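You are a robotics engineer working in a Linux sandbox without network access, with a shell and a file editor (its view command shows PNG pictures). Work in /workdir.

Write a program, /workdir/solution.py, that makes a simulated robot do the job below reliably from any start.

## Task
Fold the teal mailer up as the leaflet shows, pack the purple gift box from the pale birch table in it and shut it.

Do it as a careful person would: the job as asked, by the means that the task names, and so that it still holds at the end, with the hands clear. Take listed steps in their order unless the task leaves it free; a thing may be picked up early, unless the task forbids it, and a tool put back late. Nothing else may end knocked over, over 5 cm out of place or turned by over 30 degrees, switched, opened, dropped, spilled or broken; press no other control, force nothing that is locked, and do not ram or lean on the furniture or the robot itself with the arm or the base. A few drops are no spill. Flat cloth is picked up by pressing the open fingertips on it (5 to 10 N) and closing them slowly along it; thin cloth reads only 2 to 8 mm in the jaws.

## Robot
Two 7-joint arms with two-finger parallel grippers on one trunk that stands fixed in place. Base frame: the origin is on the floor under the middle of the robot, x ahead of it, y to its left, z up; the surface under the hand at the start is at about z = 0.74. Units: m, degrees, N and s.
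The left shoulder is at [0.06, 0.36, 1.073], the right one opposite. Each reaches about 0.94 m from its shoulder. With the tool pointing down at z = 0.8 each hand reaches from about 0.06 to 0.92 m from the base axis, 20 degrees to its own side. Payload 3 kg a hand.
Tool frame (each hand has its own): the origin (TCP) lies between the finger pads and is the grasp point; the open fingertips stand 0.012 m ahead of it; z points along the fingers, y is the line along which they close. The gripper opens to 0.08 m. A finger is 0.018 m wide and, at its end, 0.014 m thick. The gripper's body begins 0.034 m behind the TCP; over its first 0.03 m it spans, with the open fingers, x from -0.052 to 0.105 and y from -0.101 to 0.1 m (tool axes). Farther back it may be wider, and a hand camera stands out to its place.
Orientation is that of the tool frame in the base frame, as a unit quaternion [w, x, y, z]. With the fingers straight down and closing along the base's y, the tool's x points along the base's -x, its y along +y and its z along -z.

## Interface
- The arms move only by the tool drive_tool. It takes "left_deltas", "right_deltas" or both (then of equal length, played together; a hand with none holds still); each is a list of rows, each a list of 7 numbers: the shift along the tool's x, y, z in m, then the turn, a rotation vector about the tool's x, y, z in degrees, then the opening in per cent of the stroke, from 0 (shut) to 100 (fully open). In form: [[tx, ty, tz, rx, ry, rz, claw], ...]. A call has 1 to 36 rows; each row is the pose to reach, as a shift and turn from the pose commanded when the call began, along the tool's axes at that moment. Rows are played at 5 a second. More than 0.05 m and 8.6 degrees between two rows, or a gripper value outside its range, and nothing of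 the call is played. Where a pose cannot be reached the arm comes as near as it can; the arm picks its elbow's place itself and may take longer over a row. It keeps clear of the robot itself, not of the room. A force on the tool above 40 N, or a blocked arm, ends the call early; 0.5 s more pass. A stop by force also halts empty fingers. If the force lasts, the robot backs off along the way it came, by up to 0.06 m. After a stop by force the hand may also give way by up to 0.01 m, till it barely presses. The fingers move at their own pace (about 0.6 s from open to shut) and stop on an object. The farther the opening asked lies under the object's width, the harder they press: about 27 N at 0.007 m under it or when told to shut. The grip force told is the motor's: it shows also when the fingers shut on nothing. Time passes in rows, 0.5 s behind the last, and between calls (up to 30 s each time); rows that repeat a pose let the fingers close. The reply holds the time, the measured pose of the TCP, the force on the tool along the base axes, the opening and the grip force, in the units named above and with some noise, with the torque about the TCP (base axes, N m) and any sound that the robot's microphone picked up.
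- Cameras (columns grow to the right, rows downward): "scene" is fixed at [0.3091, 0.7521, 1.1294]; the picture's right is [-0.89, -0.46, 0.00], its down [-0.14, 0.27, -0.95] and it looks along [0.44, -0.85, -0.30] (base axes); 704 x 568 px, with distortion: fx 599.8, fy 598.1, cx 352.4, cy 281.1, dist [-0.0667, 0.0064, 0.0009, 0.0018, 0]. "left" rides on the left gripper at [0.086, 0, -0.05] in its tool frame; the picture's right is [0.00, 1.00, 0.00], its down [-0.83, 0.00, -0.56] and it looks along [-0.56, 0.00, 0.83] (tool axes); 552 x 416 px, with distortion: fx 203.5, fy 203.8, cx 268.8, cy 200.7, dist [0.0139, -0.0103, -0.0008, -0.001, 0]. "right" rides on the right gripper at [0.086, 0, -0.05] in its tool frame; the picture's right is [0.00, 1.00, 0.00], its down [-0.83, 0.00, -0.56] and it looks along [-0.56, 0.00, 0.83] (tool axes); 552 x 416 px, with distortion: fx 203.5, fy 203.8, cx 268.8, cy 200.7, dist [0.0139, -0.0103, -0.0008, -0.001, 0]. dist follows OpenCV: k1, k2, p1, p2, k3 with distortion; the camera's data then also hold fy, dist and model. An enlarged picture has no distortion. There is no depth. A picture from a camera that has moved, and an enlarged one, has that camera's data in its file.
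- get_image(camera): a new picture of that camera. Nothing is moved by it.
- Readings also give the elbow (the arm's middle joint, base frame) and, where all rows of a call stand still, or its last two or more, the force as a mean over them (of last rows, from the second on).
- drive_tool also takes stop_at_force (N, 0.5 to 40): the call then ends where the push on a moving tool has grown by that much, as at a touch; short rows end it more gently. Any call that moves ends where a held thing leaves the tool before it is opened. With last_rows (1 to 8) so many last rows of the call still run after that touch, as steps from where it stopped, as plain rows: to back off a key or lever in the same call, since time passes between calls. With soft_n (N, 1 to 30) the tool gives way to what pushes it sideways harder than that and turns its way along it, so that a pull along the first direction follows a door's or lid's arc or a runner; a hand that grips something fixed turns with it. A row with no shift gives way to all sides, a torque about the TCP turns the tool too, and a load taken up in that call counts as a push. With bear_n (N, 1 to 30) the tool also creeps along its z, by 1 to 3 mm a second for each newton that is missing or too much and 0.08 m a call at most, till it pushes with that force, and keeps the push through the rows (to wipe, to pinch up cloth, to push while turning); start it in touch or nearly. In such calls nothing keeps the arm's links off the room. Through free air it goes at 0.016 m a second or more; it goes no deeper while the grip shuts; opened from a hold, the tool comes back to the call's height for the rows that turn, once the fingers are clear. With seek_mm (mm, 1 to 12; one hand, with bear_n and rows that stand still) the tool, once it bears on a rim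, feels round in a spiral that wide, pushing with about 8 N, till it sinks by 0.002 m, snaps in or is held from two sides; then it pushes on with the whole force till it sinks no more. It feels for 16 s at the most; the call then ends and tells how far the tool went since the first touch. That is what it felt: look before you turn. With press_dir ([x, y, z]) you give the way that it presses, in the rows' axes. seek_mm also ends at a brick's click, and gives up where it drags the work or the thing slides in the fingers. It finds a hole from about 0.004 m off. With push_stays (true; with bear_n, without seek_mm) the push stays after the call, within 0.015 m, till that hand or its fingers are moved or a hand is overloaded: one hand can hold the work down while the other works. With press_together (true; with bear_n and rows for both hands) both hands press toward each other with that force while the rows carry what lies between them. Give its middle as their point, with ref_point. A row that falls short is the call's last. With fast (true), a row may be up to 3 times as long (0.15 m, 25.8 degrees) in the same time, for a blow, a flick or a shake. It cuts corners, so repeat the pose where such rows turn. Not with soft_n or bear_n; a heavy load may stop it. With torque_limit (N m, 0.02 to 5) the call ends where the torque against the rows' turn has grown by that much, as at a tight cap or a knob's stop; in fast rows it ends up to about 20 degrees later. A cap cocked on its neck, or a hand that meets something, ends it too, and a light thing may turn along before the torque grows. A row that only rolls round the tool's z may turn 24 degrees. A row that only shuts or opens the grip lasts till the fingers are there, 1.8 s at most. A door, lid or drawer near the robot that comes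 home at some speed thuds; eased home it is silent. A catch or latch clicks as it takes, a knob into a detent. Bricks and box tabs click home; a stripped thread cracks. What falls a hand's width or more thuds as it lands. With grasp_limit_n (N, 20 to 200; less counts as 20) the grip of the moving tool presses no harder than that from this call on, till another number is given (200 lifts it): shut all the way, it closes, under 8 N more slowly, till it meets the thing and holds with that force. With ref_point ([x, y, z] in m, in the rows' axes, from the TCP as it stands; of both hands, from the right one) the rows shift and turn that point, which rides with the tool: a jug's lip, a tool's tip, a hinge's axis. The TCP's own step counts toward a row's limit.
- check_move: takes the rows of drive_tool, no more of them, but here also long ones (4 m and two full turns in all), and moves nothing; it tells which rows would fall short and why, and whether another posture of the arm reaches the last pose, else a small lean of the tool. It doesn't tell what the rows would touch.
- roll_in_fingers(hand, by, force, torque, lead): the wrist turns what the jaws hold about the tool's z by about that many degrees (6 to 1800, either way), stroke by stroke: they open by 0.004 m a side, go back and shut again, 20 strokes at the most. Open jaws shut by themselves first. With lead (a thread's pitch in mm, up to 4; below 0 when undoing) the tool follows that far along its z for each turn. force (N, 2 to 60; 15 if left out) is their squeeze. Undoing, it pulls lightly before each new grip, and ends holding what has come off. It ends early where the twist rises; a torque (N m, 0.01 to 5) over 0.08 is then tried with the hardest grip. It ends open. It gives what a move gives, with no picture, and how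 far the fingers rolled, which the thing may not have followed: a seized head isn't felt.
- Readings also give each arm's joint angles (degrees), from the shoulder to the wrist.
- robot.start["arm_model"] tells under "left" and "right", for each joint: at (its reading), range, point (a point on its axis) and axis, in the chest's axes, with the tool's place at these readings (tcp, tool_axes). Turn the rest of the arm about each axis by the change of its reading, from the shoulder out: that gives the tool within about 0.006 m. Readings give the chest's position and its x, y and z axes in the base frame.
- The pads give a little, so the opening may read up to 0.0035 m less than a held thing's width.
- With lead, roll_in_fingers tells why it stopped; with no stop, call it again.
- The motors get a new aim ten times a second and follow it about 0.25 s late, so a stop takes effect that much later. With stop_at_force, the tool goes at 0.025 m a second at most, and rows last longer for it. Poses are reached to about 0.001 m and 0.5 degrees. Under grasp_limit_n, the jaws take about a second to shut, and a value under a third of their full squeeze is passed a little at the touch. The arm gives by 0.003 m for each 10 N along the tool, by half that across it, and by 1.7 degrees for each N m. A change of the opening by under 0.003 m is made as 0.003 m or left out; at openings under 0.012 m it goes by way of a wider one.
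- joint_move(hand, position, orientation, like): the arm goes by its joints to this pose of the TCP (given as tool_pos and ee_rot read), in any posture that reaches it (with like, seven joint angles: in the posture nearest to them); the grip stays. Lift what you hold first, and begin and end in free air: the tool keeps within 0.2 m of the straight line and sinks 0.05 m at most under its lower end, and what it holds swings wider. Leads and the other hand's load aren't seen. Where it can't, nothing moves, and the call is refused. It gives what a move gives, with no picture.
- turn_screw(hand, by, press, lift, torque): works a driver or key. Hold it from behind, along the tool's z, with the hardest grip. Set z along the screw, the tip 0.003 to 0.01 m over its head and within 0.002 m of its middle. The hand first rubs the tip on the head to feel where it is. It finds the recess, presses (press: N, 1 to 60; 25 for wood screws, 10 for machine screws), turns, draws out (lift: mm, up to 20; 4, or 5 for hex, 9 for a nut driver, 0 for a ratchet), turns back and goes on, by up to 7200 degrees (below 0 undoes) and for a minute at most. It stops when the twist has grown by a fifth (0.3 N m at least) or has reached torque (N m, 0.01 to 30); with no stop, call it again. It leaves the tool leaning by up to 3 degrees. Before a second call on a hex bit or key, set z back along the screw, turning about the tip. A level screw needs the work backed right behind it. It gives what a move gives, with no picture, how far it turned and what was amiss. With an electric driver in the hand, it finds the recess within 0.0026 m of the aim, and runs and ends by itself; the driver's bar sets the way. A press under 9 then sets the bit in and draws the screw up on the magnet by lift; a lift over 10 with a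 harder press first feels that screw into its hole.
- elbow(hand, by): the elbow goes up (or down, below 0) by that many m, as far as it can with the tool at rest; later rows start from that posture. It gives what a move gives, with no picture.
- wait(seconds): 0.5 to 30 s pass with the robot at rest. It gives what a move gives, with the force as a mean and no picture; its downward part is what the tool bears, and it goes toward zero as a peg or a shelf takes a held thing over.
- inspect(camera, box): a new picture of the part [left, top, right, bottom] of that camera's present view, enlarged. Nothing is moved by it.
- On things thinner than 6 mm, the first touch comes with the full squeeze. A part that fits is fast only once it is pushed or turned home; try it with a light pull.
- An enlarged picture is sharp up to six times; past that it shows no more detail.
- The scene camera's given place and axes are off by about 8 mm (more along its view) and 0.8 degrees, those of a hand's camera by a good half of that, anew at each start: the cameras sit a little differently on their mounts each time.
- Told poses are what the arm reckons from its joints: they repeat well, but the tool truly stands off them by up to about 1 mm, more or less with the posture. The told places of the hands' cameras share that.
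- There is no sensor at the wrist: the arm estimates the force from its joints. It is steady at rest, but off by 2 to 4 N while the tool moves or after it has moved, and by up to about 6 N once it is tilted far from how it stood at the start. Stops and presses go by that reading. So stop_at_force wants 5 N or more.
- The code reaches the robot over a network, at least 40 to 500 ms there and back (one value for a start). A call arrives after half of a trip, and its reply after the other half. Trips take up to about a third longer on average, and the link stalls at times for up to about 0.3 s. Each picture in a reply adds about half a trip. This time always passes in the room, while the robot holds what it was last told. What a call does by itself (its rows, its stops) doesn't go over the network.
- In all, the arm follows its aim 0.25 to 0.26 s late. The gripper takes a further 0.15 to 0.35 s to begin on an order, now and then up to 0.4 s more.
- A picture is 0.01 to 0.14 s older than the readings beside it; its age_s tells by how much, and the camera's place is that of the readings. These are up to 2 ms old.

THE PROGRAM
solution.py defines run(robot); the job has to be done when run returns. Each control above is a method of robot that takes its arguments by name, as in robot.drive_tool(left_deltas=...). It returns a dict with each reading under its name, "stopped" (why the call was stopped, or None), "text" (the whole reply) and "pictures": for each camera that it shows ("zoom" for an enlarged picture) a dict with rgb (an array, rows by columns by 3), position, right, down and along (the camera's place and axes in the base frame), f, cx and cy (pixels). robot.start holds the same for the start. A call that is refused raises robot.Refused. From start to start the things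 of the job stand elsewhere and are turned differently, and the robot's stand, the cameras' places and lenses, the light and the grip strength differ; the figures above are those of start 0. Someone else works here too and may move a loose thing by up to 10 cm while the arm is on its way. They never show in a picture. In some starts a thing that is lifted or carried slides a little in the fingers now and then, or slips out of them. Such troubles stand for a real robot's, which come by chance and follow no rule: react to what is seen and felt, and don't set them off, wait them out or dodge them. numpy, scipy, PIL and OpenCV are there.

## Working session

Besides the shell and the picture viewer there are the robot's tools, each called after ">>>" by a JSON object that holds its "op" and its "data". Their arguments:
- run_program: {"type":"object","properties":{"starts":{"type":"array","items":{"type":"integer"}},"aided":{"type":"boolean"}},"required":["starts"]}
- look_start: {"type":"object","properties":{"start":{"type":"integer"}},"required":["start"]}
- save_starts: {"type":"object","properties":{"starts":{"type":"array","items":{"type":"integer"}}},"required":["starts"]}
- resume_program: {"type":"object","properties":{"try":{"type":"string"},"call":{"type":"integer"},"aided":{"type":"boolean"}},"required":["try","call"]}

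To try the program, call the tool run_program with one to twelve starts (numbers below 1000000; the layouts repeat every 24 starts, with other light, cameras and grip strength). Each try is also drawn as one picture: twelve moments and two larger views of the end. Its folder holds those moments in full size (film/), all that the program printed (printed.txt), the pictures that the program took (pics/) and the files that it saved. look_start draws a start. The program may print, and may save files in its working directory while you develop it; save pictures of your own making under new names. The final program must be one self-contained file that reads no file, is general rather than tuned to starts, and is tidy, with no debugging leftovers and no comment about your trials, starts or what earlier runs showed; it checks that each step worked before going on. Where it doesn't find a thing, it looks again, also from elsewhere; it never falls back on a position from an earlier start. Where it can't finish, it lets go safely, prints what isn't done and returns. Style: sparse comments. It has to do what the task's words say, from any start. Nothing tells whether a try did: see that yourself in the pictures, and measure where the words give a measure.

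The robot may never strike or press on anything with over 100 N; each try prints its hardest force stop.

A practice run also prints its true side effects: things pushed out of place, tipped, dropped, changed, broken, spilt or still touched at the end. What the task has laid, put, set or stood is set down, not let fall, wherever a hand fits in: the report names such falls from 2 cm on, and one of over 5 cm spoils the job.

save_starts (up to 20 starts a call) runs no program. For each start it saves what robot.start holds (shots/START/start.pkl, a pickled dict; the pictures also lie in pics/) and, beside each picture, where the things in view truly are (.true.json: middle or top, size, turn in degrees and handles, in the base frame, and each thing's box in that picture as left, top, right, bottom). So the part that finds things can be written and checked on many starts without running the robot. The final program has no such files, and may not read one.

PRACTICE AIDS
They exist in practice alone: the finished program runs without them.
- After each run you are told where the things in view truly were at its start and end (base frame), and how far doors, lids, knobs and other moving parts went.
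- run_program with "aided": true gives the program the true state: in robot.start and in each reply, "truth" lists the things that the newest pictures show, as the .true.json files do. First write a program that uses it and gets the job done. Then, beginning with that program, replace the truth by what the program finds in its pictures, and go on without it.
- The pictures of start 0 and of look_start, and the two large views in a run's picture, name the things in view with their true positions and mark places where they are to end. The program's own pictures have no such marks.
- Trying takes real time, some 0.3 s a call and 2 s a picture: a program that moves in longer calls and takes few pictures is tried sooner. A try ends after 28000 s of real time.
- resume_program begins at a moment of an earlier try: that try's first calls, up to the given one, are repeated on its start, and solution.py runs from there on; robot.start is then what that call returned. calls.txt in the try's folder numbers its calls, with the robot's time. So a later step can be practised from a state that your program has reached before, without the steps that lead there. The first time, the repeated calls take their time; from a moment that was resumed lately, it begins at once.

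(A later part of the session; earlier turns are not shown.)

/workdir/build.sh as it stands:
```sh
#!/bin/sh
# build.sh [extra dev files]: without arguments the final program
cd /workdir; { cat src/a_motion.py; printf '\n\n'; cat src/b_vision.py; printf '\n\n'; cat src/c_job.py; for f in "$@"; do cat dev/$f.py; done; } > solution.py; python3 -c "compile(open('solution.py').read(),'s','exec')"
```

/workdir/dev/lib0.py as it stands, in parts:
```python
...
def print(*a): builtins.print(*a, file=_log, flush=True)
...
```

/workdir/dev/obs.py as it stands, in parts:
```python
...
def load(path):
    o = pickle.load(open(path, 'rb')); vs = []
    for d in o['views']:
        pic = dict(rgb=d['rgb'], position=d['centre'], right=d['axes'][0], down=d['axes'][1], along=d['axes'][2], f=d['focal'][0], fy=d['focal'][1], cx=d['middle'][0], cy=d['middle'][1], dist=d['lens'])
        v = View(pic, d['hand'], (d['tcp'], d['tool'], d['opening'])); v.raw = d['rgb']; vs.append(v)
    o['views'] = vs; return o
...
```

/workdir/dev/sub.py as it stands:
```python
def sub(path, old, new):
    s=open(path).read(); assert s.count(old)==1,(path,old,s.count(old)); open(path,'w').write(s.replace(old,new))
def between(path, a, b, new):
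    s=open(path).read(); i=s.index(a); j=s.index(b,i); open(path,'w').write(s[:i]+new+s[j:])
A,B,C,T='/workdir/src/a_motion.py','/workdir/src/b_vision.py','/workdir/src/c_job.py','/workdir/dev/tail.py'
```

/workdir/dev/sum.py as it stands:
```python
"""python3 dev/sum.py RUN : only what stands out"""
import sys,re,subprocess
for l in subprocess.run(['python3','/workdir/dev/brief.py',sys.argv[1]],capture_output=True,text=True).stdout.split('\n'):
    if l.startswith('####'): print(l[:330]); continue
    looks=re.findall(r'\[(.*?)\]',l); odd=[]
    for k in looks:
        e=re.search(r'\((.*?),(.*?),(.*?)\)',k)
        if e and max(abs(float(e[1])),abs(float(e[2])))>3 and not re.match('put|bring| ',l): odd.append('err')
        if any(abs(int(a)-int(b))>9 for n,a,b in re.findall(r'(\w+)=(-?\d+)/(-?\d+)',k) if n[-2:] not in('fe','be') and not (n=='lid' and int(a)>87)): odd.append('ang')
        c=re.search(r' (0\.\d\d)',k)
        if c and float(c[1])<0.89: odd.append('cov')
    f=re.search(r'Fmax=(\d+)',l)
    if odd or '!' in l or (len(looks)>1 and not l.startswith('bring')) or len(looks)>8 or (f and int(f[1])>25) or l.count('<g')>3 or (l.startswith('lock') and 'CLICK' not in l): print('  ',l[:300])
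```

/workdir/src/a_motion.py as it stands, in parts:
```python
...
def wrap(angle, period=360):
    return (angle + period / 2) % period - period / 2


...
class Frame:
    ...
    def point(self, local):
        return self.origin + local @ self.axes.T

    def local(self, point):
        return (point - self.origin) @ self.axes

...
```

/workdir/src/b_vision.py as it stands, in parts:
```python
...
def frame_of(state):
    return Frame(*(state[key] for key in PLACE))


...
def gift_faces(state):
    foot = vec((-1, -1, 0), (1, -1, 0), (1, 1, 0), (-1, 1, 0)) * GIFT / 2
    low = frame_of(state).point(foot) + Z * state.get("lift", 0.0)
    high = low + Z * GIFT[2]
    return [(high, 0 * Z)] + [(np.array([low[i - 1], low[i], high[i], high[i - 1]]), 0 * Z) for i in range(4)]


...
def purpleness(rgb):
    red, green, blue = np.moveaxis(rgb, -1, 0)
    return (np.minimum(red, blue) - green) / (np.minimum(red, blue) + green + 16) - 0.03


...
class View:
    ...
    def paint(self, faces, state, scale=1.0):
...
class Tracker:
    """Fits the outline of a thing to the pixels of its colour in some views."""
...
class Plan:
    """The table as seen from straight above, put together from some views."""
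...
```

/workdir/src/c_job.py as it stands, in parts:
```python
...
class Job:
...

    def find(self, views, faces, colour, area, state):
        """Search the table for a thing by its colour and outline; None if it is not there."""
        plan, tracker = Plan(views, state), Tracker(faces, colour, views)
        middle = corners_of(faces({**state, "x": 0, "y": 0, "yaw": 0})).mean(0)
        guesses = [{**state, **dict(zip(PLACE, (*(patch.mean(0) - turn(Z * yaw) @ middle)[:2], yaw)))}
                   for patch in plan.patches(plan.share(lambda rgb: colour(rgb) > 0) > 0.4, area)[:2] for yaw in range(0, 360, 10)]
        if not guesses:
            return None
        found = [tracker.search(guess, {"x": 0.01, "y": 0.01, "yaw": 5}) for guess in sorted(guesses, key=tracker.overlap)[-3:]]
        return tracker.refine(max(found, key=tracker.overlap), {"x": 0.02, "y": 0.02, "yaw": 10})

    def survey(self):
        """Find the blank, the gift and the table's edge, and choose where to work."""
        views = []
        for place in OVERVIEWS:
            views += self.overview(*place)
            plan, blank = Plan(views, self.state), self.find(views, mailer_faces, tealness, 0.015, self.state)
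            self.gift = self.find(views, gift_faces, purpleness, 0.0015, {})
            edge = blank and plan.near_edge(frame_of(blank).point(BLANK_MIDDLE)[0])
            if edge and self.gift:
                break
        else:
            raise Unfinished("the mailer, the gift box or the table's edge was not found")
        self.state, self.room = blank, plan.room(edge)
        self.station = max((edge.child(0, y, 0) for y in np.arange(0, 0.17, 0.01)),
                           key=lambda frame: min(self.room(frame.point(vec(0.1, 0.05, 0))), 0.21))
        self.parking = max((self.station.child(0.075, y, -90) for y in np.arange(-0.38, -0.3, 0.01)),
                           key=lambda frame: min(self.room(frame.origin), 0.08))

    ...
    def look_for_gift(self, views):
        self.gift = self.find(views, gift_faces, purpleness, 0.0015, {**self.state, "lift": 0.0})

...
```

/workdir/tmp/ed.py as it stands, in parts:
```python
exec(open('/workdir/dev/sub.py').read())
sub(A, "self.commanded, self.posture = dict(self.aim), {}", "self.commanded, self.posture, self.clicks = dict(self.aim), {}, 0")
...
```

>>> {"op": "run_program", "data": {"starts": [32,25,30,39], "aided": true}}

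```text
start 32: the program ran to its end; ended at 785 s after 307 calls; force stops 0; side effects: none; picture: runs/086_start32/film.png
truly, at the start (base frame, m): teal mailer middle [0.774, 0.164, 0.741], turned 63.0 degrees; gift box middle [0.809, -0.132, 0.75], turned -174.0 degrees; teal mailer inside top [0.77, 0.166, 0.742], turned 63.0 degrees; gift box middle [0.84, -0.23, 0.75], turned 3.0 degrees; teal mailer tuck flap middle [0.583, 0.261, 0.741], turned to -0.0 degrees (shut 90.0, open 0.0); teal mailer lid middle [0.645, 0.229, 0.741], turned to -0.0 degrees (shut 90.0, open 0.0); teal mailer right lid wing middle [0.685, 0.314, 0.741], turned to 0.0 degrees (shut 90.0, open 0.0); teal mailer left lid wing middle [0.6, 0.147, 0.741], turned to 0.0 degrees (shut 90.0, open 0.0); teal mailer left inner wall middle [0.703, 0.025, 0.741], turned to 0.0 degrees (shut 90.0, open 0.0); teal mailer back wall middle [0.709, 0.197, 0.741], turned to -0.0 degrees (shut 90.0, open 0.0); teal mailer left wall top middle [0.714, 0.046, 0.741], turned to 0.0 degrees (shut 90.0, open 0.0); teal mailer right back ear middle [0.758, 0.29, 0.741], turned to 0.0 degrees (shut 90.0, open 0.0); teal mailer left back ear middle [0.662, 0.102, 0.741], turned to 0.0 degrees (shut 90.0, open 0.0); teal mailer left front ear middle [0.79, 0.038, 0.741], turned to -0.0 degrees (shut 90.0, open 0.0); teal mailer left outer wall middle [0.725, 0.068, 0.741], turned to -0.0 degrees (shut 90.0, open 0.0); teal mailer right outer wall middle [0.823, 0.26, 0.741], turned to -0.0 degrees (shut 90.0, open 0.0)
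truly, at the end (base frame, m): teal mailer middle [0.679, -0.017, 0.741], turned -85.0 degrees; gift box middle [0.68, -0.019, 0.752], turned -86.0 degrees; teal mailer inside top [0.683, -0.016, 0.742], turned -85.0 degrees; teal mailer right wall top middle [0.685, -0.1, 0.785], turned to 87.5 degrees (shut 90.0, open 0.0); teal mailer right outer wall middle [0.686, -0.102, 0.763], turned to 89.4 degrees (shut 90.0, open 0.0); teal mailer left wall top middle [0.672, 0.067, 0.785], turned to 87.0 degrees (shut 90.0, open 0.0); teal mailer right lid wing middle [0.683, -0.093, 0.767], turned to 94.3 degrees (shut 90.0, open 0.0); teal mailer right inner wall middle [0.685, -0.097, 0.764], turned to 91.6 degrees (shut 90.0, open 0.0); teal mailer left outer wall middle [0.672, 0.069, 0.763], turned to 89.4 degrees (shut 90.0, open 0.0); teal mailer left inner wall middle [0.672, 0.064, 0.764], turned to 92.0 degrees (shut 90.0, open 0.0); teal mailer left lid wing middle [0.671, 0.057, 0.768], turned to 103.4 degrees (shut 90.0, open 0.0); gift box middle [0.84, -0.23, 0.75], turned 3.0 degrees; teal mailer lid middle [0.679, -0.017, 0.783], turned to 91.5 degrees (shut 90.0, open 0.0); teal mailer front wall middle [0.628, -0.021, 0.763], turned to 89.4 degrees (shut 90.0, open 0.0); teal mailer tuck flap middle [0.63, -0.021, 0.762], turned to 87.9 degrees (shut 90.0, open 0.0); teal mailer back wall middle [0.729, -0.013, 0.763], turned to 90.9 degrees (shut 90.0, open 0.0)
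truly, parts that move: teal mailer tuck flap turns from 90 (shut) to 0 (open) degrees: -0 at the start, -0 to 128.6 on the way, 87.9 at the end; teal mailer lid turns from 90 (shut) to 0 (open) degrees: -0 at the start, -80.2 to 91.5 on the way, 91.5 at the end; teal mailer right lid wing turns from 90 (shut) to 0 (open) degrees: 0 at the start, -0.3 to 172 on the way, 94.3 at the end; teal mailer left lid wing turns from 90 (shut) to 0 (open) degrees: 0 at the start, -10.2 to 172 on the way, 103.4 at the end; teal mailer left inner wall turns from 90 (shut) to 0 (open) degrees: 0 at the start, 0 to 107.6 on the way, 92 at the end; teal mailer back wall turns from 90 (shut) to 0 (open) degrees: -0 at the start, -0 to 136 on the way, 90.9 at the end; teal mailer left wall top turns from 90 (shut) to 0 (open) degrees: 0 at the start, -0.1 to 100.5 on the way, 87 at the end; teal mailer right back ear turns from 90 (shut) to 0 (open) degrees: 0 at the start, 0 to 143.1 on the way, 89.4 at the end
Done 307 785.4

start 25: the program ran to its end; ended at 781 s after 305 calls; force stops 0; side effects: none; picture: runs/086_start25/film.png
truly, at the start (base frame, m): teal mailer middle [0.751, 0.249, 0.741], turned 45.0 degrees; gift box middle [0.746, -0.054, 0.75], turned -58.0 degrees; teal mailer inside top [0.748, 0.252, 0.742], turned 45.0 degrees; teal mailer left lid wing middle [0.581, 0.289, 0.741], turned to 0.0 degrees (shut 90.0, open 0.0); teal mailer tuck flap middle [0.601, 0.402, 0.741], turned to -0.0 degrees (shut 90.0, open 0.0); teal mailer lid middle [0.65, 0.352, 0.741], turned to -0.0 degrees (shut 90.0, open 0.0); gift box middle [0.79, -0.18, 0.75], turned 3.0 degrees; teal mailer left back ear middle [0.626, 0.226, 0.741], turned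 to 0.0 degrees (shut 90.0, open 0.0); teal mailer left inner wall middle [0.64, 0.14, 0.741], turned to 0.0 degrees (shut 90.0, open 0.0); teal mailer left wall top middle [0.657, 0.156, 0.741], turned to 0.0 degrees (shut 90.0, open 0.0); teal mailer back wall middle [0.7, 0.301, 0.741], turned to -0.0 degrees (shut 90.0, open 0.0); teal mailer left front ear middle [0.726, 0.125, 0.741], turned to -0.0 degrees (shut 90.0, open 0.0); teal mailer left outer wall middle [0.674, 0.173, 0.741], turned to -0.0 degrees (shut 90.0, open 0.0); teal mailer right lid wing middle [0.714, 0.42, 0.741], turned to 0.0 degrees (shut 90.0, open 0.0)
truly, at the end (base frame, m): teal mailer middle [0.656, -0.015, 0.741], turned -87.0 degrees; gift box middle [0.656, -0.014, 0.752], turned -87.0 degrees; teal mailer inside top [0.66, -0.015, 0.742], turned -87.0 degrees; teal mailer right wall top middle [0.661, -0.099, 0.785], turned to 88.1 degrees (shut 90.0, open 0.0); teal mailer left wall top middle [0.651, 0.068, 0.785], turned to 89.2 degrees (shut 90.0, open 0.0); teal mailer right outer wall middle [0.661, -0.101, 0.763], turned to 89.4 degrees (shut 90.0, open 0.0); teal mailer right lid wing middle [0.659, -0.092, 0.767], turned to 93.0 degrees (shut 90.0, open 0.0); teal mailer right inner wall middle [0.661, -0.096, 0.764], turned to 90.9 degrees (shut 90.0, open 0.0); teal mailer left outer wall middle [0.651, 0.071, 0.763], turned to 89.4 degrees (shut 90.0, open 0.0); teal mailer left inner wall middle [0.652, 0.065, 0.764], turned to 89.9 degrees (shut 90.0, open 0.0); teal mailer left lid wing middle [0.65, 0.058, 0.768], turned to 103.2 degrees (shut 90.0, open 0.0); gift box middle [0.79, -0.18, 0.75], turned 3.0 degrees; teal mailer lid middle [0.657, -0.015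, 0.783], turned to 91.4 degrees (shut 90.0, open 0.0); teal mailer front wall middle [0.605, -0.018, 0.763], turned to 89.4 degrees (shut 90.0, open 0.0); teal mailer tuck flap middle [0.607, -0.018, 0.762], turned to 88.0 degrees (shut 90.0, open 0.0); teal mailer back wall middle [0.707, -0.012, 0.763], turned to 91.0 degrees (shut 90.0, open 0.0)
truly, parts that move: teal mailer left lid wing turns from 90 (shut) to 0 (open) degrees: 0 at the start, -11.4 to 172 on the way, 103.2 at the end; teal mailer tuck flap turns from 90 (shut) to 0 (open) degrees: -0 at the start, -0 to 129.3 on the way, 88 at the end; teal mailer lid turns from 90 (shut) to 0 (open) degrees: -0 at the start, -79.3 to 91.4 on the way, 91.4 at the end; teal mailer left back ear turns from 90 (shut) to 0 (open) degrees: 0 at the start, 0 to 142.4 on the way, 89.4 at the end; teal mailer left inner wall turns from 90 (shut) to 0 (open) degrees: 0 at the start, 0 to 104.6 on the way, 89.9 at the end; teal mailer left wall top turns from 90 (shut) to 0 (open) degrees: 0 at the start, -0.2 to 99.5 on the way, 89.2 at the end; teal mailer back wall turns from 90 (shut) to 0 (open) degrees: -0 at the start, -0.1 to 135.4 on the way, 91 at the end; teal mailer left front ear turns from 90 (shut) to 0 (open) degrees: -0 at the start, -11.7 to 141.3 on the way, 89.4 at the end
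Done 305 781.1

start 30: the program ran to its end; ended at 815 s after 298 calls; force stops 0; side effects: none; picture: runs/086_start30/film.png
truly, at the start (base frame, m): teal mailer middle [0.649, 0.255, 0.741], turned 0.0 degrees; gift box middle [0.568, -0.061, 0.75], turned -17.0 degrees; teal mailer inside top [0.649, 0.259, 0.742], turned 0.0 degrees; teal mailer left inner wall middle [0.493, 0.256, 0.741], turned to -0.0 degrees (shut 90.0, open 0.0); teal mailer left wall top middle [0.517, 0.255, 0.741], turned to -0.0 degrees (shut 90.0, open 0.0); teal mailer left back ear middle [0.545, 0.327, 0.741], turned to 0.0 degrees (shut 90.0, open 0.0); teal mailer left outer wall middle [0.541, 0.255, 0.741], turned to -0.0 degrees (shut 90.0, open 0.0); teal mailer left lid wing middle [0.557, 0.403, 0.741], turned to 0.0 degrees (shut 90.0, open 0.0); teal mailer left front ear middle [0.544, 0.184, 0.741], turned to -0.0 degrees (shut 90.0, open 0.0); teal mailer back wall middle [0.65, 0.328, 0.741], turned to -0.0 degrees (shut 90.0, open 0.0); teal mailer lid middle [0.65, 0.4, 0.741], turned to -0.0 degrees (shut 90.0, open 0.0); teal mailer front wall middle [0.649, 0.182, 0.741], turned to 0.0 degrees (shut 90.0, open 0.0); teal mailer tuck flap middle [0.65, 0.469, 0.741], turned to -0.0 degrees (shut 90.0, open 0.0); teal mailer right back ear middle [0.755, 0.326, 0.741], turned to 0.0 degrees (shut 90.0, open 0.0); teal mailer right lid wing middle [0.743, 0.402, 0.741], turned to 0.0 degrees (shut 90.0, open 0.0); teal mailer right outer wall middle [0.757, 0.254, 0.741], turned to -0.0 degrees (shut 90.0, open 0.0)
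truly, at the end (base frame, m): teal mailer middle [0.576, 0.034, 0.741], turned -85.0 degrees; gift box middle [0.576, 0.034, 0.752], turned -86.0 degrees; teal mailer inside top [0.58, 0.034, 0.742], turned -85.0 degrees; teal mailer right wall top middle [0.583, -0.05, 0.785], turned to 89.6 degrees (shut 90.0, open 0.0); teal mailer left wall top middle [0.568, 0.117, 0.785], turned to 89.2 degrees (shut 90.0, open 0.0); teal mailer right outer wall middle [0.583, -0.052, 0.763], turned to 89.4 degrees (shut 90.0, open 0.0); teal mailer right lid wing middle [0.581, -0.042, 0.767], turned to 94.6 degrees (shut 90.0, open 0.0); teal mailer right inner wall middle [0.583, -0.047, 0.764], turned to 89.5 degrees (shut 90.0, open 0.0); teal mailer left outer wall middle [0.568, 0.119, 0.763], turned to 89.4 degrees (shut 90.0, open 0.0); teal mailer left inner wall middle [0.569, 0.114, 0.764], turned to 89.9 degrees (shut 90.0, open 0.0); teal mailer left lid wing middle [0.568, 0.107, 0.768], turned to 103.3 degrees (shut 90.0, open 0.0); gift box middle [0.69, -0.13, 0.75], turned 3.0 degrees; teal mailer lid middle [0.576, 0.034, 0.783], turned to 91.3 degrees (shut 90.0, open 0.0); teal mailer front wall middle [0.525, 0.029, 0.763], turned to 89.4 degrees (shut 90.0, open 0.0); teal mailer tuck flap middle [0.527, 0.029, 0.762], turned to 88.0 degrees (shut 90.0, open 0.0); teal mailer back wall middle [0.626, 0.038, 0.763], turned to 91.0 degrees (shut 90.0, open 0.0)
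truly, parts that move: teal mailer left inner wall turns from 90 (shut) to 0 (open) degrees: -0 at the start, -0 to 105.8 on the way, 89.9 at the end; teal mailer left wall top turns from 90 (shut) to 0 (open) degrees: -0 at the start, -0.2 to 97.8 on the way, 89.2 at the end; teal mailer left back ear turns from 90 (shut) to 0 (open) degrees: 0 at the start, 0 to 142.9 on the way, 89.4 at the end; teal mailer left outer wall turns from 90 (shut) to 0 (open) degrees: -0 at the start, -0.1 to 90.5 on the way, 89.4 at the end; teal mailer left lid wing turns from 90 (shut) to 0 (open) degrees: 0 at the start, -11.7 to 172 on the way, 103.3 at the end; teal mailer left front ear turns from 90 (shut) to 0 (open) degrees: -0 at the start, -9.1 to 143.9 on the way, 89.4 at the end; teal mailer back wall turns from 90 (shut) to 0 (open) degrees: -0 at the start, -0 to 135.9 on the way, 91 at the end; teal mailer lid turns from 90 (shut) to 0 (open) degrees: -0 at the start, -80.1 to 91.4 on the way, 91.3 at the end
Done 298 814.5

start 39: the program ran to its end; ended at 745 s after 302 calls; force stops 0; side effects: none; picture: runs/086_start39/film.png
truly, at the start (base frame, m): teal mailer middle [0.675, 0.209, 0.741], turned -24.0 degrees; gift box middle [0.691, -0.023, 0.75], turned 144.0 degrees; teal mailer inside top [0.677, 0.213, 0.742], turned -24.0 degrees; gift box middle [0.74, -0.13, 0.75], turned 3.0 degrees; teal mailer left inner wall middle [0.533, 0.274, 0.741], turned to -0.0 degrees (shut 90.0, open 0.0); teal mailer left wall top middle [0.555, 0.264, 0.741], turned to -0.0 degrees (shut 90.0, open 0.0); teal mailer left outer wall middle [0.577, 0.254, 0.741], turned to -0.0 degrees (shut 90.0, open 0.0); teal mailer left back ear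 middle [0.609, 0.318, 0.741], turned to 0.0 degrees (shut 90.0, open 0.0); teal mailer left front ear middle [0.55, 0.188, 0.741], turned to -0.0 degrees (shut 90.0, open 0.0); teal mailer left lid wing middle [0.651, 0.382, 0.741], turned to 0.0 degrees (shut 90.0, open 0.0); teal mailer back wall middle [0.706, 0.276, 0.741], turned to -0.0 degrees (shut 90.0, open 0.0); teal mailer lid middle [0.735, 0.341, 0.741], turned to -0.0 degrees (shut 90.0, open 0.0); teal mailer front wall middle [0.645, 0.143, 0.741], turned to 0.0 degrees (shut 90.0, open 0.0); teal mailer right front ear middle [0.742, 0.101, 0.741], turned to -0.0 degrees (shut 90.0, open 0.0); teal mailer tuck flap middle [0.764, 0.404, 0.741], turned to -0.0 degrees (shut 90.0, open 0.0); teal mailer right back ear middle [0.801, 0.231, 0.741], turned to 0.0 degrees (shut 90.0, open 0.0)
truly, at the end (base frame, m): teal mailer middle [0.635, 0.032, 0.741], turned -85.0 degrees; gift box middle [0.636, 0.031, 0.752], turned 94.0 degrees; teal mailer inside top [0.639, 0.033, 0.742], turned -85.0 degrees; teal mailer right wall top middle [0.642, -0.051, 0.785], turned to 93.9 degrees (shut 90.0, open 0.0); teal mailer left wall top middle [0.628, 0.116, 0.785], turned to 92.3 degrees (shut 90.0, open 0.0); teal mailer right outer wall middle [0.642, -0.053, 0.763], turned to 89.4 degrees (shut 90.0, open 0.0); teal mailer right lid wing middle [0.64, -0.044, 0.767], turned to 94.5 degrees (shut 90.0, open 0.0); teal mailer right inner wall middle [0.642, -0.048, 0.763], turned to 85.2 degrees (shut 90.0, open 0.0); teal mailer left outer wall middle [0.627, 0.118, 0.763], turned to 89.4 degrees (shut 90.0, open 0.0); teal mailer left inner wall middle [0.628, 0.113, 0.763], turned to 86.7 degrees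 (shut 90.0, open 0.0); teal mailer left lid wing middle [0.627, 0.106, 0.768], turned to 103.2 degrees (shut 90.0, open 0.0); gift box middle [0.74, -0.13, 0.75], turned 3.0 degrees; teal mailer lid middle [0.635, 0.032, 0.783], turned to 91.5 degrees (shut 90.0, open 0.0); teal mailer front wall middle [0.584, 0.028, 0.763], turned to 89.4 degrees (shut 90.0, open 0.0); teal mailer tuck flap middle [0.586, 0.028, 0.762], turned to 87.9 degrees (shut 90.0, open 0.0); teal mailer back wall middle [0.685, 0.037, 0.763], turned to 90.9 degrees (shut 90.0, open 0.0)
truly, parts that move: teal mailer left inner wall turns from 90 (shut) to 0 (open) degrees: -0 at the start, -0 to 106.7 on the way, 86.7 at the end; teal mailer left wall top turns from 90 (shut) to 0 (open) degrees: -0 at the start, -0.2 to 101.4 on the way, 92.3 at the end; teal mailer left outer wall turns from 90 (shut) to 0 (open) degrees: -0 at the start, -0 to 90.6 on the way, 89.4 at the end; teal mailer left back ear turns from 90 (shut) to 0 (open) degrees: 0 at the start, 0 to 142.8 on the way, 89.4 at the end; teal mailer left front ear turns from 90 (shut) to 0 (open) degrees: -0 at the start, -9.5 to 141.9 on the way, 89.4 at the end; teal mailer left lid wing turns from 90 (shut) to 0 (open) degrees: 0 at the start, -11.8 to 172 on the way, 103.2 at the end; teal mailer back wall turns from 90 (shut) to 0 (open) degrees: -0 at the start, -0 to 135.5 on the way, 90.9 at the end; teal mailer lid turns from 90 (shut) to 0 (open) degrees: -0 at the start, -79.7 to 91.5 on the way, 91.5 at the end
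Done 302 744.5
```

```bash
cd /workdir; for s in 32 25 30 39; do echo "--- $s"; python3 dev/sum.py 086_start$s | cut -c1-220; done; ls pics tmp | head -60
```

```text
--- 32
#### 086_start32 Done 307 785.4
   put the gift box aside @5: <g02 -6,-7,-0> <g03 14,1,1> <g04 12,1,1> <g05 3,7,-1> [06 0.95 (3.0,2.8,1.1) ]
--- 25
#### 086_start25 Done 305 781.1
--- 30
#### 086_start30 Done 298 814.5
--- 39
#### 086_start39 Done 302 744.5
   lock the right side @142: CLICK#152 [18 0.96 (2.0,0.2,-0.5) fro=88/89 bac=87/89 lid=-25/-27 rfe=89/89 ro=89/88 rt=94/89 ri=85/89] Fmax=37
pics:

tmp:
d1.txt
d2.txt
ed.py
lay0.png
lay1.png
m.png
m1.png
m2.png
o1.txt
o2.txt
p1.py
p2.py
p3.py
p4.py
p5.py
palm.py
r.py
t.py
w.py
```

```bash
cd /workdir && ls runs | head -12; ls runs/003*/pics runs/001*/pics runs/002*/pics 2>/dev/null | head -40; sed -n '/== put the gift/,/== bring/p' runs/086_start32/log.txt | cut -c1-230 | head -50
```

```text
003_start0
004_start0
005_start0
006_start0
007_start0
008_start0
009_start0
010_start0
011_start0
012_start0
013_start0
014_start0
runs/003_start0/pics:
000_left.json
000_left.png
000_right.json
000_right.png
000_scene.json
000_scene.png
001_zoom.json
001_zoom.png
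002_zoom.json
002_zoom.png
003_zoom.json
003_zoom.png
004_zoom.json
004_zoom.png
005_zoom.json
005_zoom.png
006_zoom.json
006_zoom.png
007_zoom.json
007_zoom.png
== put the gift box aside (call 5, t=10.0) STATE {'x': 0.77067, 'y': 0.15771, 'yaw': 62.356} STATION [0.62816, 0.0, 0.85937, 0.70885, -0.37883, -89.14063]
#6 t=16.9 drive n=17 r p=[ 0.8019 -0.1532  0.7794] F=[-2.6, -1.3, 2.4] w=0.0 g=30.1 q=[-24  76  56  79 -80  44  36] 
#7 t=18.2 drive n=3 r p=[ 0.8018 -0.1534  0.7755] F=[-1.3, 0.3, 4.6] w=0.0 g=30.3 q=[-24  76  55  79 -80  44  37] 
#8 t=20.7 drive n=9 r p=[ 0.7331 -0.1632  0.7754] F=[2.7, 1.6, 6.2] w=0.0 g=29.9 q=[-32  68  54  97 -86  39  48] 
#9 t=23.8 drive n=12 l p=[0.6002 0.3795 1.0298] F=[1.3, 0.2, -0.1] w=0.0 g=30.6 q=[-83  50  96 119 -52  76  33] r p=[ 0.6001 -0.3002  1.0302] F=[-0.5, 1.1, 0.2] w=0.0 g=30.3 q=[-75  44  94 120 -47  72  39] 
   gift obs02 [  0.7337  -0.1486 185.602 ] true {'x': 0.74, 'y': -0.142, 'yaw': -174.0, 'lift': -0.0004999999999999449}
#12 t=28.4 drive n=15 r p=[ 0.7336 -0.149   0.8045] F=[-0.1, 2.0, 0.6] w=0.0703 g=0.1 q=[-24  68  58  84 -62  63  41] 
   gift obs03 [  0.7541  -0.1413 187.2216] true {'x': 0.74, 'y': -0.142, 'yaw': -174.0, 'lift': -0.0004999999999999449}
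#14 t=30.0 drive n=2 r p=[ 0.7542 -0.1411  0.8052] F=[-0.2, 1.0, -0.1] w=0.0703 g=0.0 q=[-20  71  57  77 -61  65  37] 
   gift obs04 [  0.7518  -0.1415 187.0316] true {'x': 0.74, 'y': -0.142, 'yaw': -174.0, 'lift': -0.0004999999999999449}
#16 t=33.1 drive n=6 r p=[ 0.7512 -0.1411  0.7567] F=[-0.3, 0.9, 2.1] w=0.0703 g=0.1 q=[-19  75  55  75 -64  62  38] 
#17 t=36.1 drive n=6 r p=[ 0.7511 -0.1411  0.7566] F=[-0.4, 1.1, 2.1] w=0.05 g=17.9 q=[-19  75  55  75 -64  62  38] 
#18 t=39.8 drive n=15 r p=[ 0.7088 -0.3779  0.7871] F=[-0.3, 1.6, 0.3] w=0.05 g=17.9 q=[-54  69  63  98 -71  62 -56] 
#19 t=41.7 drive n=6 r p=[ 0.7088 -0.3788  0.7569] F=[-0.7, 0.3, -1.5] w=0.05 g=17.9 q=[-52  71  60  97 -72  60 -56] 
#20 t=44.0 drive n=6 r p=[ 0.7088 -0.379   0.757 ] F=[-0.7, 0.3, -1.2] w=0.07 g=0.1 q=[-52  71  60  97 -72  60 -56] 
#21 t=45.5 drive n=2 r p=[ 0.7086 -0.3791  0.8068] F=[-1.7, 0.7, 0.9] w=0.078 g=0.1 q=[-55  68  65  99 -69  63 -56] 
   gift obs05 [  0.7117  -0.3826 269.1211] true {'x': 0.709, 'y': -0.39, 'yaw': -90.0, 'lift': -0.0004999999999999449}
#23 t=49.2 drive n=11 l p=[0.6642 0.2507 1.0396] F=[-0.2, 1.6, 1.0] w=0.0801 g=0.0 q=[-67  66  95 113 -62  66 -15] r p=[ 0.6718 -0.2498  1.0402] F=[0.6, 1.4, 0.1] w=0.078 g=0.0 q=[-67  55  89 113 -49  57 -22] 
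#24 t=50.1 joint n=0 l p=[0.6644 0.2506 1.0396] F=[0.6, 2.2, 0.2] w=0.0801 g=0.1 q=[-67  68  96 113 -63  67 -14] 
#25 t=51.3 joint n=0 r p=[ 0.6718 -0.2496  1.0404] F=[0.0, 1.3, 2.6] w=0.078 g=0.1 q=[-66  67  94 112 -61  66 -17] 
   look obs06 0.95 true=(0.774,0.164,63.0) err=(3.0,2.8,1.1)
== bring the blank to the table's edge (call 27, t=51.3) STATE {'x': 0.77696, 'y': 0.16678, 'yaw': 64.13129} STATION [0.62816, 0.0, 0.85937, 0.70885, -0.37883, -89.14063]
```

```bash
cd /workdir && cat dev/obs.py | head -40; cat dev/t_all.py | head -50
```

```text
import sys, pickle, glob, time, warnings
warnings.simplefilter('ignore')
exec(open('/workdir/src/a_motion.py').read() + '\n' + open('/workdir/src/b_vision.py').read() + '\n' + open('/workdir/src/c_job.py').read())
from PIL import Image
def load(path):
    o = pickle.load(open(path, 'rb')); vs = []
    for d in o['views']:
        pic = dict(rgb=d['rgb'], position=d['centre'], right=d['axes'][0], down=d['axes'][1], along=d['axes'][2], f=d['focal'][0], fy=d['focal'][1], cx=d['middle'][0], cy=d['middle'][1], dist=d['lens'])
        v = View(pic, d['hand'], (d['tcp'], d['tool'], d['opening'])); v.raw = d['rgb']; vs.append(v)
    o['views'] = vs; return o
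def overlay(v, faces, state, gain=1.0, col=(255, 255, 0)):
    im = np.ascontiguousarray(np.clip(v.raw * gain, 0, 255).astype(np.uint8))
    if state:
        cs, _ = cv2.findContours(v.paint(faces(state), state), cv2.RETR_LIST, cv2.CHAIN_APPROX_NONE); cv2.drawContours(im, cs, -1, col, 1)
    return im
def sheet(ims, cols=4, w=400):
    ims = [cv2.resize(i, (w, w * 416 // 552), interpolation=cv2.INTER_AREA) for i in ims]; ims += [0 * ims[0]] * (-len(ims) % cols)
    Image.fromarray(np.vstack([np.hstack(ims[i:i + cols]) for i in range(0, len(ims), cols)])).save('/workdir/tmp/m.png')
def abbr(k): return "".join(w[0] for w in k.split()) if " " in k else k[:2]
if __name__ == '__main__':
    ims = []
    for a in sys.argv[3:]:
        r, ns = a.split(':')
        for n in ns.split(','):
            o = load(glob.glob(f'/workdir/runs/{r}*/obs{int(n):02d}.pkl')[0] if '_' not in r else f'/workdir/runs/{r}/obs{int(n):02d}.pkl')
            for v in o['views']:
                ims.append(overlay(v, gift_faces, o['gift']) if o['kind'] == 'gift' else overlay(v, mailer_faces, o['got'], 1.2))
    sheet(ims, int(sys.argv[1]), int(sys.argv[2]))
"""python3 dev/t_all.py 'glob' [step filter] [patch file]: refit saved looks and report errors"""
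exec(open('/workdir/dev/obs.py').read().split("if __name__")[0])
import collections
pats = sys.argv[1].split(','); flt = sys.argv[2].split(',') if len(sys.argv) > 2 else ['']
if len(sys.argv) > 3: exec(open(sys.argv[3]).read())
rows = collections.defaultdict(list); t0 = time.time(); n = 0
for pat in pats:
  for path in sorted(glob.glob(f'/workdir/runs/{pat}*/obs*.pkl')):
    o = pickle.load(open(path, 'rb'))
    if o['kind'] != 'look' or 'x' not in o['truth'] or not any(f in (o['step'] or '') for f in flt): continue
    o = load(path); P, E, T = o['prior'], o['expected'], o['truth']
    guesses = [{**P, **{k: v + (P[k] - v) * t for k, v in E.items()}} for t in (0, 0.45, 1)]
    s, c = fit_mailer(o['views'], guesses, E); n += 1
    e = Frame(T['x'], T['y'], T['yaw']).local(frame_of(s).origin) * 1000
    bad = {abbr(k): (round(T[k]), round(s[k])) for k in CREASES if k in T and abs(T[k] - s[k]) > 9}
    rows[o['step']].append((e[0], e[1], wrap(s['yaw'] - T['yaw']), c, bad, path.split('/')[-2][:12] + ':' + path[-6:-4]))
for k, r in rows.items():
    a = np.array([x[:4] for x in r])
    print(f'{k[:24]:24} n={len(r):2} mean={a[:, :3].mean(0).round(1)} max={np.abs(a[:, :3]).max(0).round(1)} cov={a[:, 3].min():.2f}', *[f'{x[5]}{x[4]}' for x in r if x[4] or max(abs(x[0]), abs(x[1])) > 3 and 'blank' not in k and 'aside' not in k])
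print('per fit', round((time.time() - t0) / max(n, 1), 2))
```

View /workdir/runs/003_start0/pics/001_zoom.png

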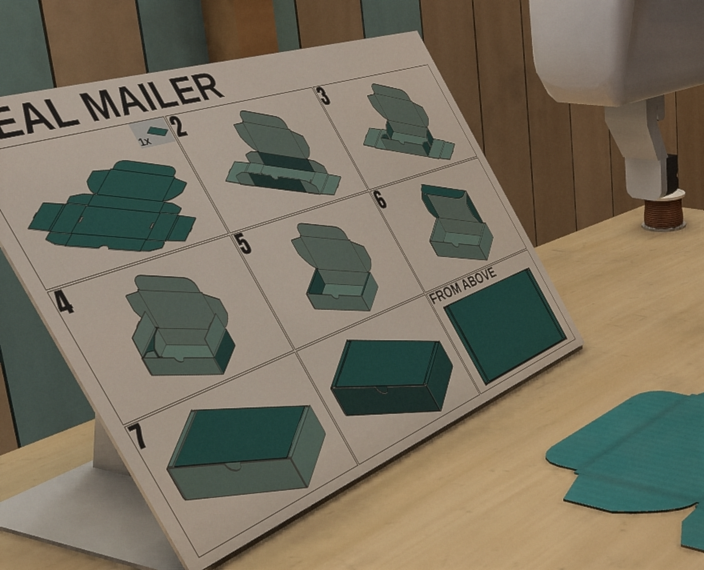

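```bash
cd /workdir && python3 dev/obs.py 3 440 086_start32:3,4,5
```

```text
(no output)
```

View /workdir/tmp/m.png

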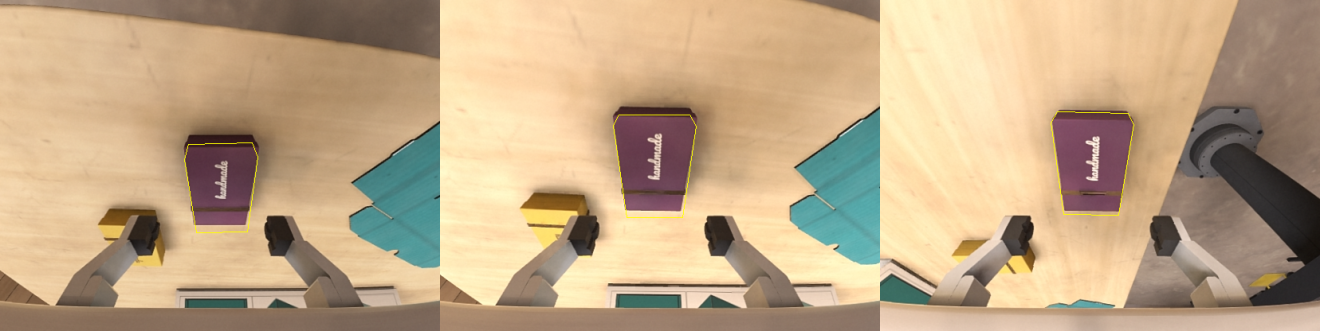

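```bash
cd /workdir && cat > tmp/col.py <<'EOF'
exec(open('/workdir/dev/obs.py').read().split("if __name__")[0])
seen=set()
for path in sorted(glob.glob('/workdir/runs/0[6-9]*/obs*.pkl'), reverse=True):
    st=path.split('/')[-2].split('_')[1]
    if st in seen: continue
    o = pickle.load(open(path, 'rb'))
    if o['kind'] != 'gift' or not o['true_gift'] or len(o['views'])!=1 or o['views'][0]['tcp'][2]>0.81: continue
    seen.add(st); o=load(path); v=o['views'][0]; G=o['true_gift']; F=gift_faces(G); S=o['prior']
    top=cv2.erode(v.paint(F[:1],S),np.ones((7,7)))>0; allm=v.paint(F,S)
    side=(cv2.erode(allm,np.ones((5,5)))>0)&~(cv2.dilate(v.paint(F[:1],S),np.ones((5,5)))>0)
    ring=(cv2.dilate(allm,np.ones((21,21)))>0)&~(cv2.dilate(allm,np.ones((9,9)))>0)
    p=purpleness(v.rgb); med=lambda m: np.nanmedian(v.rgb[m],0).round().astype(int) if m.any() else None
    e=frame_of(G).local(frame_of(o['gift']).origin)*1000
    print(st.ljust(8),'top',med(top),round(float(np.nanmedian(p[top])),3),'side',med(side),round(float(np.nanmedian(p[side])),3),'ring',med(ring),round(float(np.nanpercentile(p[ring],90)),3),'err',e[:2].round(1))
EOF
python3 tmp/col.py
```

```text
start39  top [70 43 52] 0.057 side [53 30 32] -0.039 ring [135 111  81] -0.166 err [3.1 1.3]
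start32  top [113  68  86] 0.074 side [85 49 55] 0.014 ring [197 163 124] -0.149 err [-2.2 -0.1]
start30  top [82 52 64] 0.06 side [55 30 29] -0.041 ring [159 137 103] -0.15 err [-1. -2.]
start25  top [88 51 61] 0.05 side [62 34 36] -0.011 ring [163 131  92] -0.184 err [-0.6 -0.5]
start22  top [94 55 72] 0.087 side [85 52 60] 0.039 ring [163 137 101] -0.162 err [0.3 0.1]
start8   top [97 59 74] 0.074 side [65 36 39] -0.013 ring [176 147 114] -0.14 err [-2.7 -0.9]
start23  top [90 53 65] 0.059 side [63 34 37] 0.008 ring [163 130  94] -0.171 err [1.9 1.3]
start21  top [92 55 66] 0.049 side [66 37 37] -0.038 ring [171 140 102] -0.165 err [-0.5 -0.8]
start20  top [68 42 54] 0.078 side [48 27 31] 0.01 ring [127 106  80] -0.15 err [-2.3  0.3]
start19  top [82 52 65] 0.07 side [53 29 33] 0.026 ring [144 121  91] -0.154 err [1.3 0.2]
start11  top [100  59  73] 0.064 side [74 42 47] 0.021 ring [175 142 105] -0.16 err [1.4 1.2]
start7   top [79 47 62] 0.084 side [63 37 43] 0.033 ring [145 121  92] -0.15 err [-1.4  0.2]
start18  top [106  60  73] 0.051 side [75 40 41] -0.022 ring [195 156 114] -0.168 err [ 0.9 -2.4]
start17  top [82 47 56] 0.05 side [63 34 37] 0.003 ring [146 112  80] -0.178 err [-0.1 -0.5]
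start16  top [104  59  72] 0.056 side [70 35 35] -0.02 ring [188 146 109] -0.153 err [0.8 0.7]
start15  top [77 47 57] 0.057 side [53 29 30] -0.025 ring [147 120  88] -0.169 err [0.2 1. ]
start14  top [101  61  77] 0.073 side [68 38 40] -0.008 ring [185 153 118] -0.146 err [-2.   0.1]
start9   top [104  65  79] 0.061 side [75 45 49] 0.009 ring [180 151 111] -0.163 err [-2.5 -0.5]
start13  top [100  61  78] 0.082 side [81 48 57] 0.045 ring [179 149 114] -0.145 err [1.2 0.7]
start12  top [75 41 49] 0.046 side [57 29 31] 0.003 ring [137 107  74] -0.175 err [-0.4 -2.3]
start0   top [81 47 55] 0.042 side [56 29 30] -0.019 ring [151 117  83] -0.183 err [-0.1 -0.6]
start6   top [98 59 71] 0.056 side [73 42 45] 0.006 ring [170 140 100] -0.177 err [-1.8  0.8]
start5   top [94 53 63] 0.042 side [71 38 40] -0.007 ring [164 128  90] -0.183 err [1.2 1. ]
start1   top [65 40 48] 0.053 side [40 20 21] -0.012 ring [122 100  72] -0.167 err [ 1.  -0.4]
start4   top [90 53 66] 0.064 side [64 35 39] 0.011 ring [164 133  97] -0.168 err [-1.9 -1.2]
start3   top [66 38 47] 0.058 side [46 23 26] 0.015 ring [126  98  72] -0.168 err [ 1.  -0.1]
start2   top [86 48 56] 0.037 side [62 31 32] -0.02 ring [163 125  87] -0.187 err [ 0.9 -1.5]
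start10  top [76 46 53] 0.041 side [61 34 36] -0.003 ring [136 110  76] -0.187 err [-1.8 -1. ]
```

```bash
cd /workdir && python3 - <<'EOF'
exec(open('/workdir/dev/sub.py').read())
sub(C, '''    def find(self, views, faces, colour, area, state):
        """Search the table for a thing by its colour and outline; None if it is not there."""
        plan, tracker = Plan(views, state), Tracker(faces, colour, views)
''', '''    def find(self, views, faces, colour, area, state, shade=0.0):
        """Search the table for a thing by its colour, which may be weaker by some shade at its outline; None if it is not there."""
        plan, tracker = Plan(views, state), Tracker(faces, lambda rgb: colour(rgb) + shade, views)
''')
sub(C, '''            self.gift = self.find(views, gift_faces, purpleness, 0.0015, {})
''', '''            self.look_for_gift(views)
''')
sub(C, '''0.0015, {**self.state, "lift": 0.0})''', '''0.0015, self.state, 0.07)''')
sub(B, '''    low = frame_of(state).point(foot) + Z * state.get("lift", 0.0)
''', '''    low = frame_of(state).point(foot)
''')
EOF
grep -n '"lift"' src/*.py
cat > tmp/g.py <<'EOF'
exec(open('/workdir/dev/obs.py').read().split("if __name__")[0])
import collections
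rows=collections.defaultdict(list)
for path in sorted(glob.glob('/workdir/runs/0[78][56]*/obs*.pkl')+glob.glob('/workdir/runs/069*/obs*.pkl')):
    o = pickle.load(open(path, 'rb'))
    if o['kind'] not in ('gift','survey') or not o['true_gift'] or o['true_gift']['lift']>0.005: continue
    o=load(path); G=o['true_gift']; v=o['views']
    kind=o['kind'] if o['kind']=='survey' else ('hover' if len(v)==1 else 'packed' if G['lift']>0.001 else 'over')+('-cal' if any('camera' in k for k in o['prior']) else '')
    for shade in (0,0.05,0.075):
        g=Job.find(None,v,gift_faces,purpleness,0.0015,o['prior'],shade)
        if not g: print('none',path); continue
        rows[kind,shade].append((*(frame_of(G).local(frame_of(g).origin)*1000)[:2],wrap(g['yaw']-G['yaw'],180)))
for k in sorted(rows):
    a=np.array(rows[k]); print(k,len(a),'rms',np.sqrt((a**2).mean(0)).round(1),'max',np.abs(a).max(0).round(1))
EOF
python3 tmp/g.py
```

```text
none /workdir/runs/076_start22/obs32.pkl
none /workdir/runs/076_start22/obs32.pkl
none /workdir/runs/076_start22/obs32.pkl
none /workdir/runs/076_start22/obs33.pkl
none /workdir/runs/076_start22/obs33.pkl
none /workdir/runs/076_start22/obs33.pkl
none /workdir/runs/076_start22/obs34.pkl
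none /workdir/runs/076_start22/obs34.pkl
none /workdir/runs/076_start22/obs34.pkl
none /workdir/runs/076_start22/obs35.pkl
none /workdir/runs/076_start22/obs35.pkl
none /workdir/runs/076_start22/obs35.pkl
none /workdir/runs/076_start22/obs36.pkl
none /workdir/runs/076_start22/obs36.pkl
none /workdir/runs/076_start22/obs36.pkl
none /workdir/runs/076_start22/obs37.pkl
none /workdir/runs/076_start22/obs37.pkl
none /workdir/runs/076_start22/obs37.pkl
none /workdir/runs/076_start22/obs38.pkl
none /workdir/runs/076_start22/obs38.pkl
none /workdir/runs/076_start22/obs38.pkl
none /workdir/runs/076_start22/obs39.pkl
none /workdir/runs/076_start22/obs39.pkl
none /workdir/runs/076_start22/obs39.pkl
none /workdir/runs/076_start22/obs40.pkl
none /workdir/runs/076_start22/obs40.pkl
none /workdir/runs/076_start22/obs40.pkl
('hover', 0) 55 rms [5.3 3.1 1. ] max [14.   6.7  3.6]
('hover', 0.05) 55 rms [3.7 2.9 1. ] max [8.  7.2 4.1]
('hover', 0.075) 55 rms [3.5 3.  0.7] max [7.7 7.2 3.6]
('hover-cal', 0) 22 rms [1.5 1.1 0.3] max [3.1 2.4 0.6]
('hover-cal', 0.05) 22 rms [1.8 1.1 0.3] max [2.8 2.4 0.7]
('hover-cal', 0.075) 22 rms [1.8 1.1 0.4] max [2.8 2.4 0.7]
('over', 0) 4 rms [5.  5.7 2. ] max [7.  8.2 2.9]
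('over', 0.05) 4 rms [3.  5.6 0.8] max [5.  8.2 1.2]
('over', 0.075) 4 rms [2.1 4.4 2.8] max [3.7 5.4 4.9]
('packed-cal', 0) 19 rms [1.2 1.  1.1] max [2.7 1.6 2. ]
('packed-cal', 0.05) 19 rms [4.  2.1 1.1] max [7.  3.5 2.2]
('packed-cal', 0.075) 19 rms [4.6 2.7 0.5] max [6.3 3.8 1.1]
('survey', 0) 21 rms [4.9 5.8 6.1] max [10.9 17.2 19.4]
('survey', 0.05) 21 rms [3.7 4.4 3.2] max [ 8.2 10.9  8.2]
('survey', 0.075) 21 rms [4.2 4.4 2.8] max [10.1 10.4  9.4]
```

```bash
cd /workdir && sed -i 's/0.0015, self.state, 0.07)/0.0015, self.state, 0.05)/' src/c_job.py && ./build.sh && wc solution.py && grep -n "#" solution.py | cut -c1-170 && python3 -m pyflakes solution.py 2>&1 | head; awk 'length>150' solution.py | wc -l; sed -n '/def fold(self/,/# Moving things/p' solution.py
```

```text
 1237  7586 63214 solution.py
209:# The blank: each panel has its parent, a point and the direction of its crease, and its flat outline.
425:        # Card that is seen edge-on shows its brown flutes.
561:# Hand poses, in the mailer's frame.
715:    # Looking
810:    # Common moves
866:    # Moving things about
1007:    # Folding
1065:            # Dragging the other two ears together pulls the front and back walls upright.
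1090:            # A wall that is not fast falls open at a light pull, which the pictures will show.
1191:        # While the lid leans back, only its very edge is pushed, so that the palm stays above the tuck flap.
python3.13: No module named pyflakes
5
    def fold(self, what, step, angles, vantage=None):
        """A folding step: each crease has its usual angle and, if it is to be checked, the least that will do."""
        self.achieve(what, step, {crease: angle[0] for crease, angle in angles.items()},
                     lambda: all(self.state[crease] > angle[-1] for crease, angle in angles.items() if len(angle) > 1), vantage=vantage)

    # Moving things about
```

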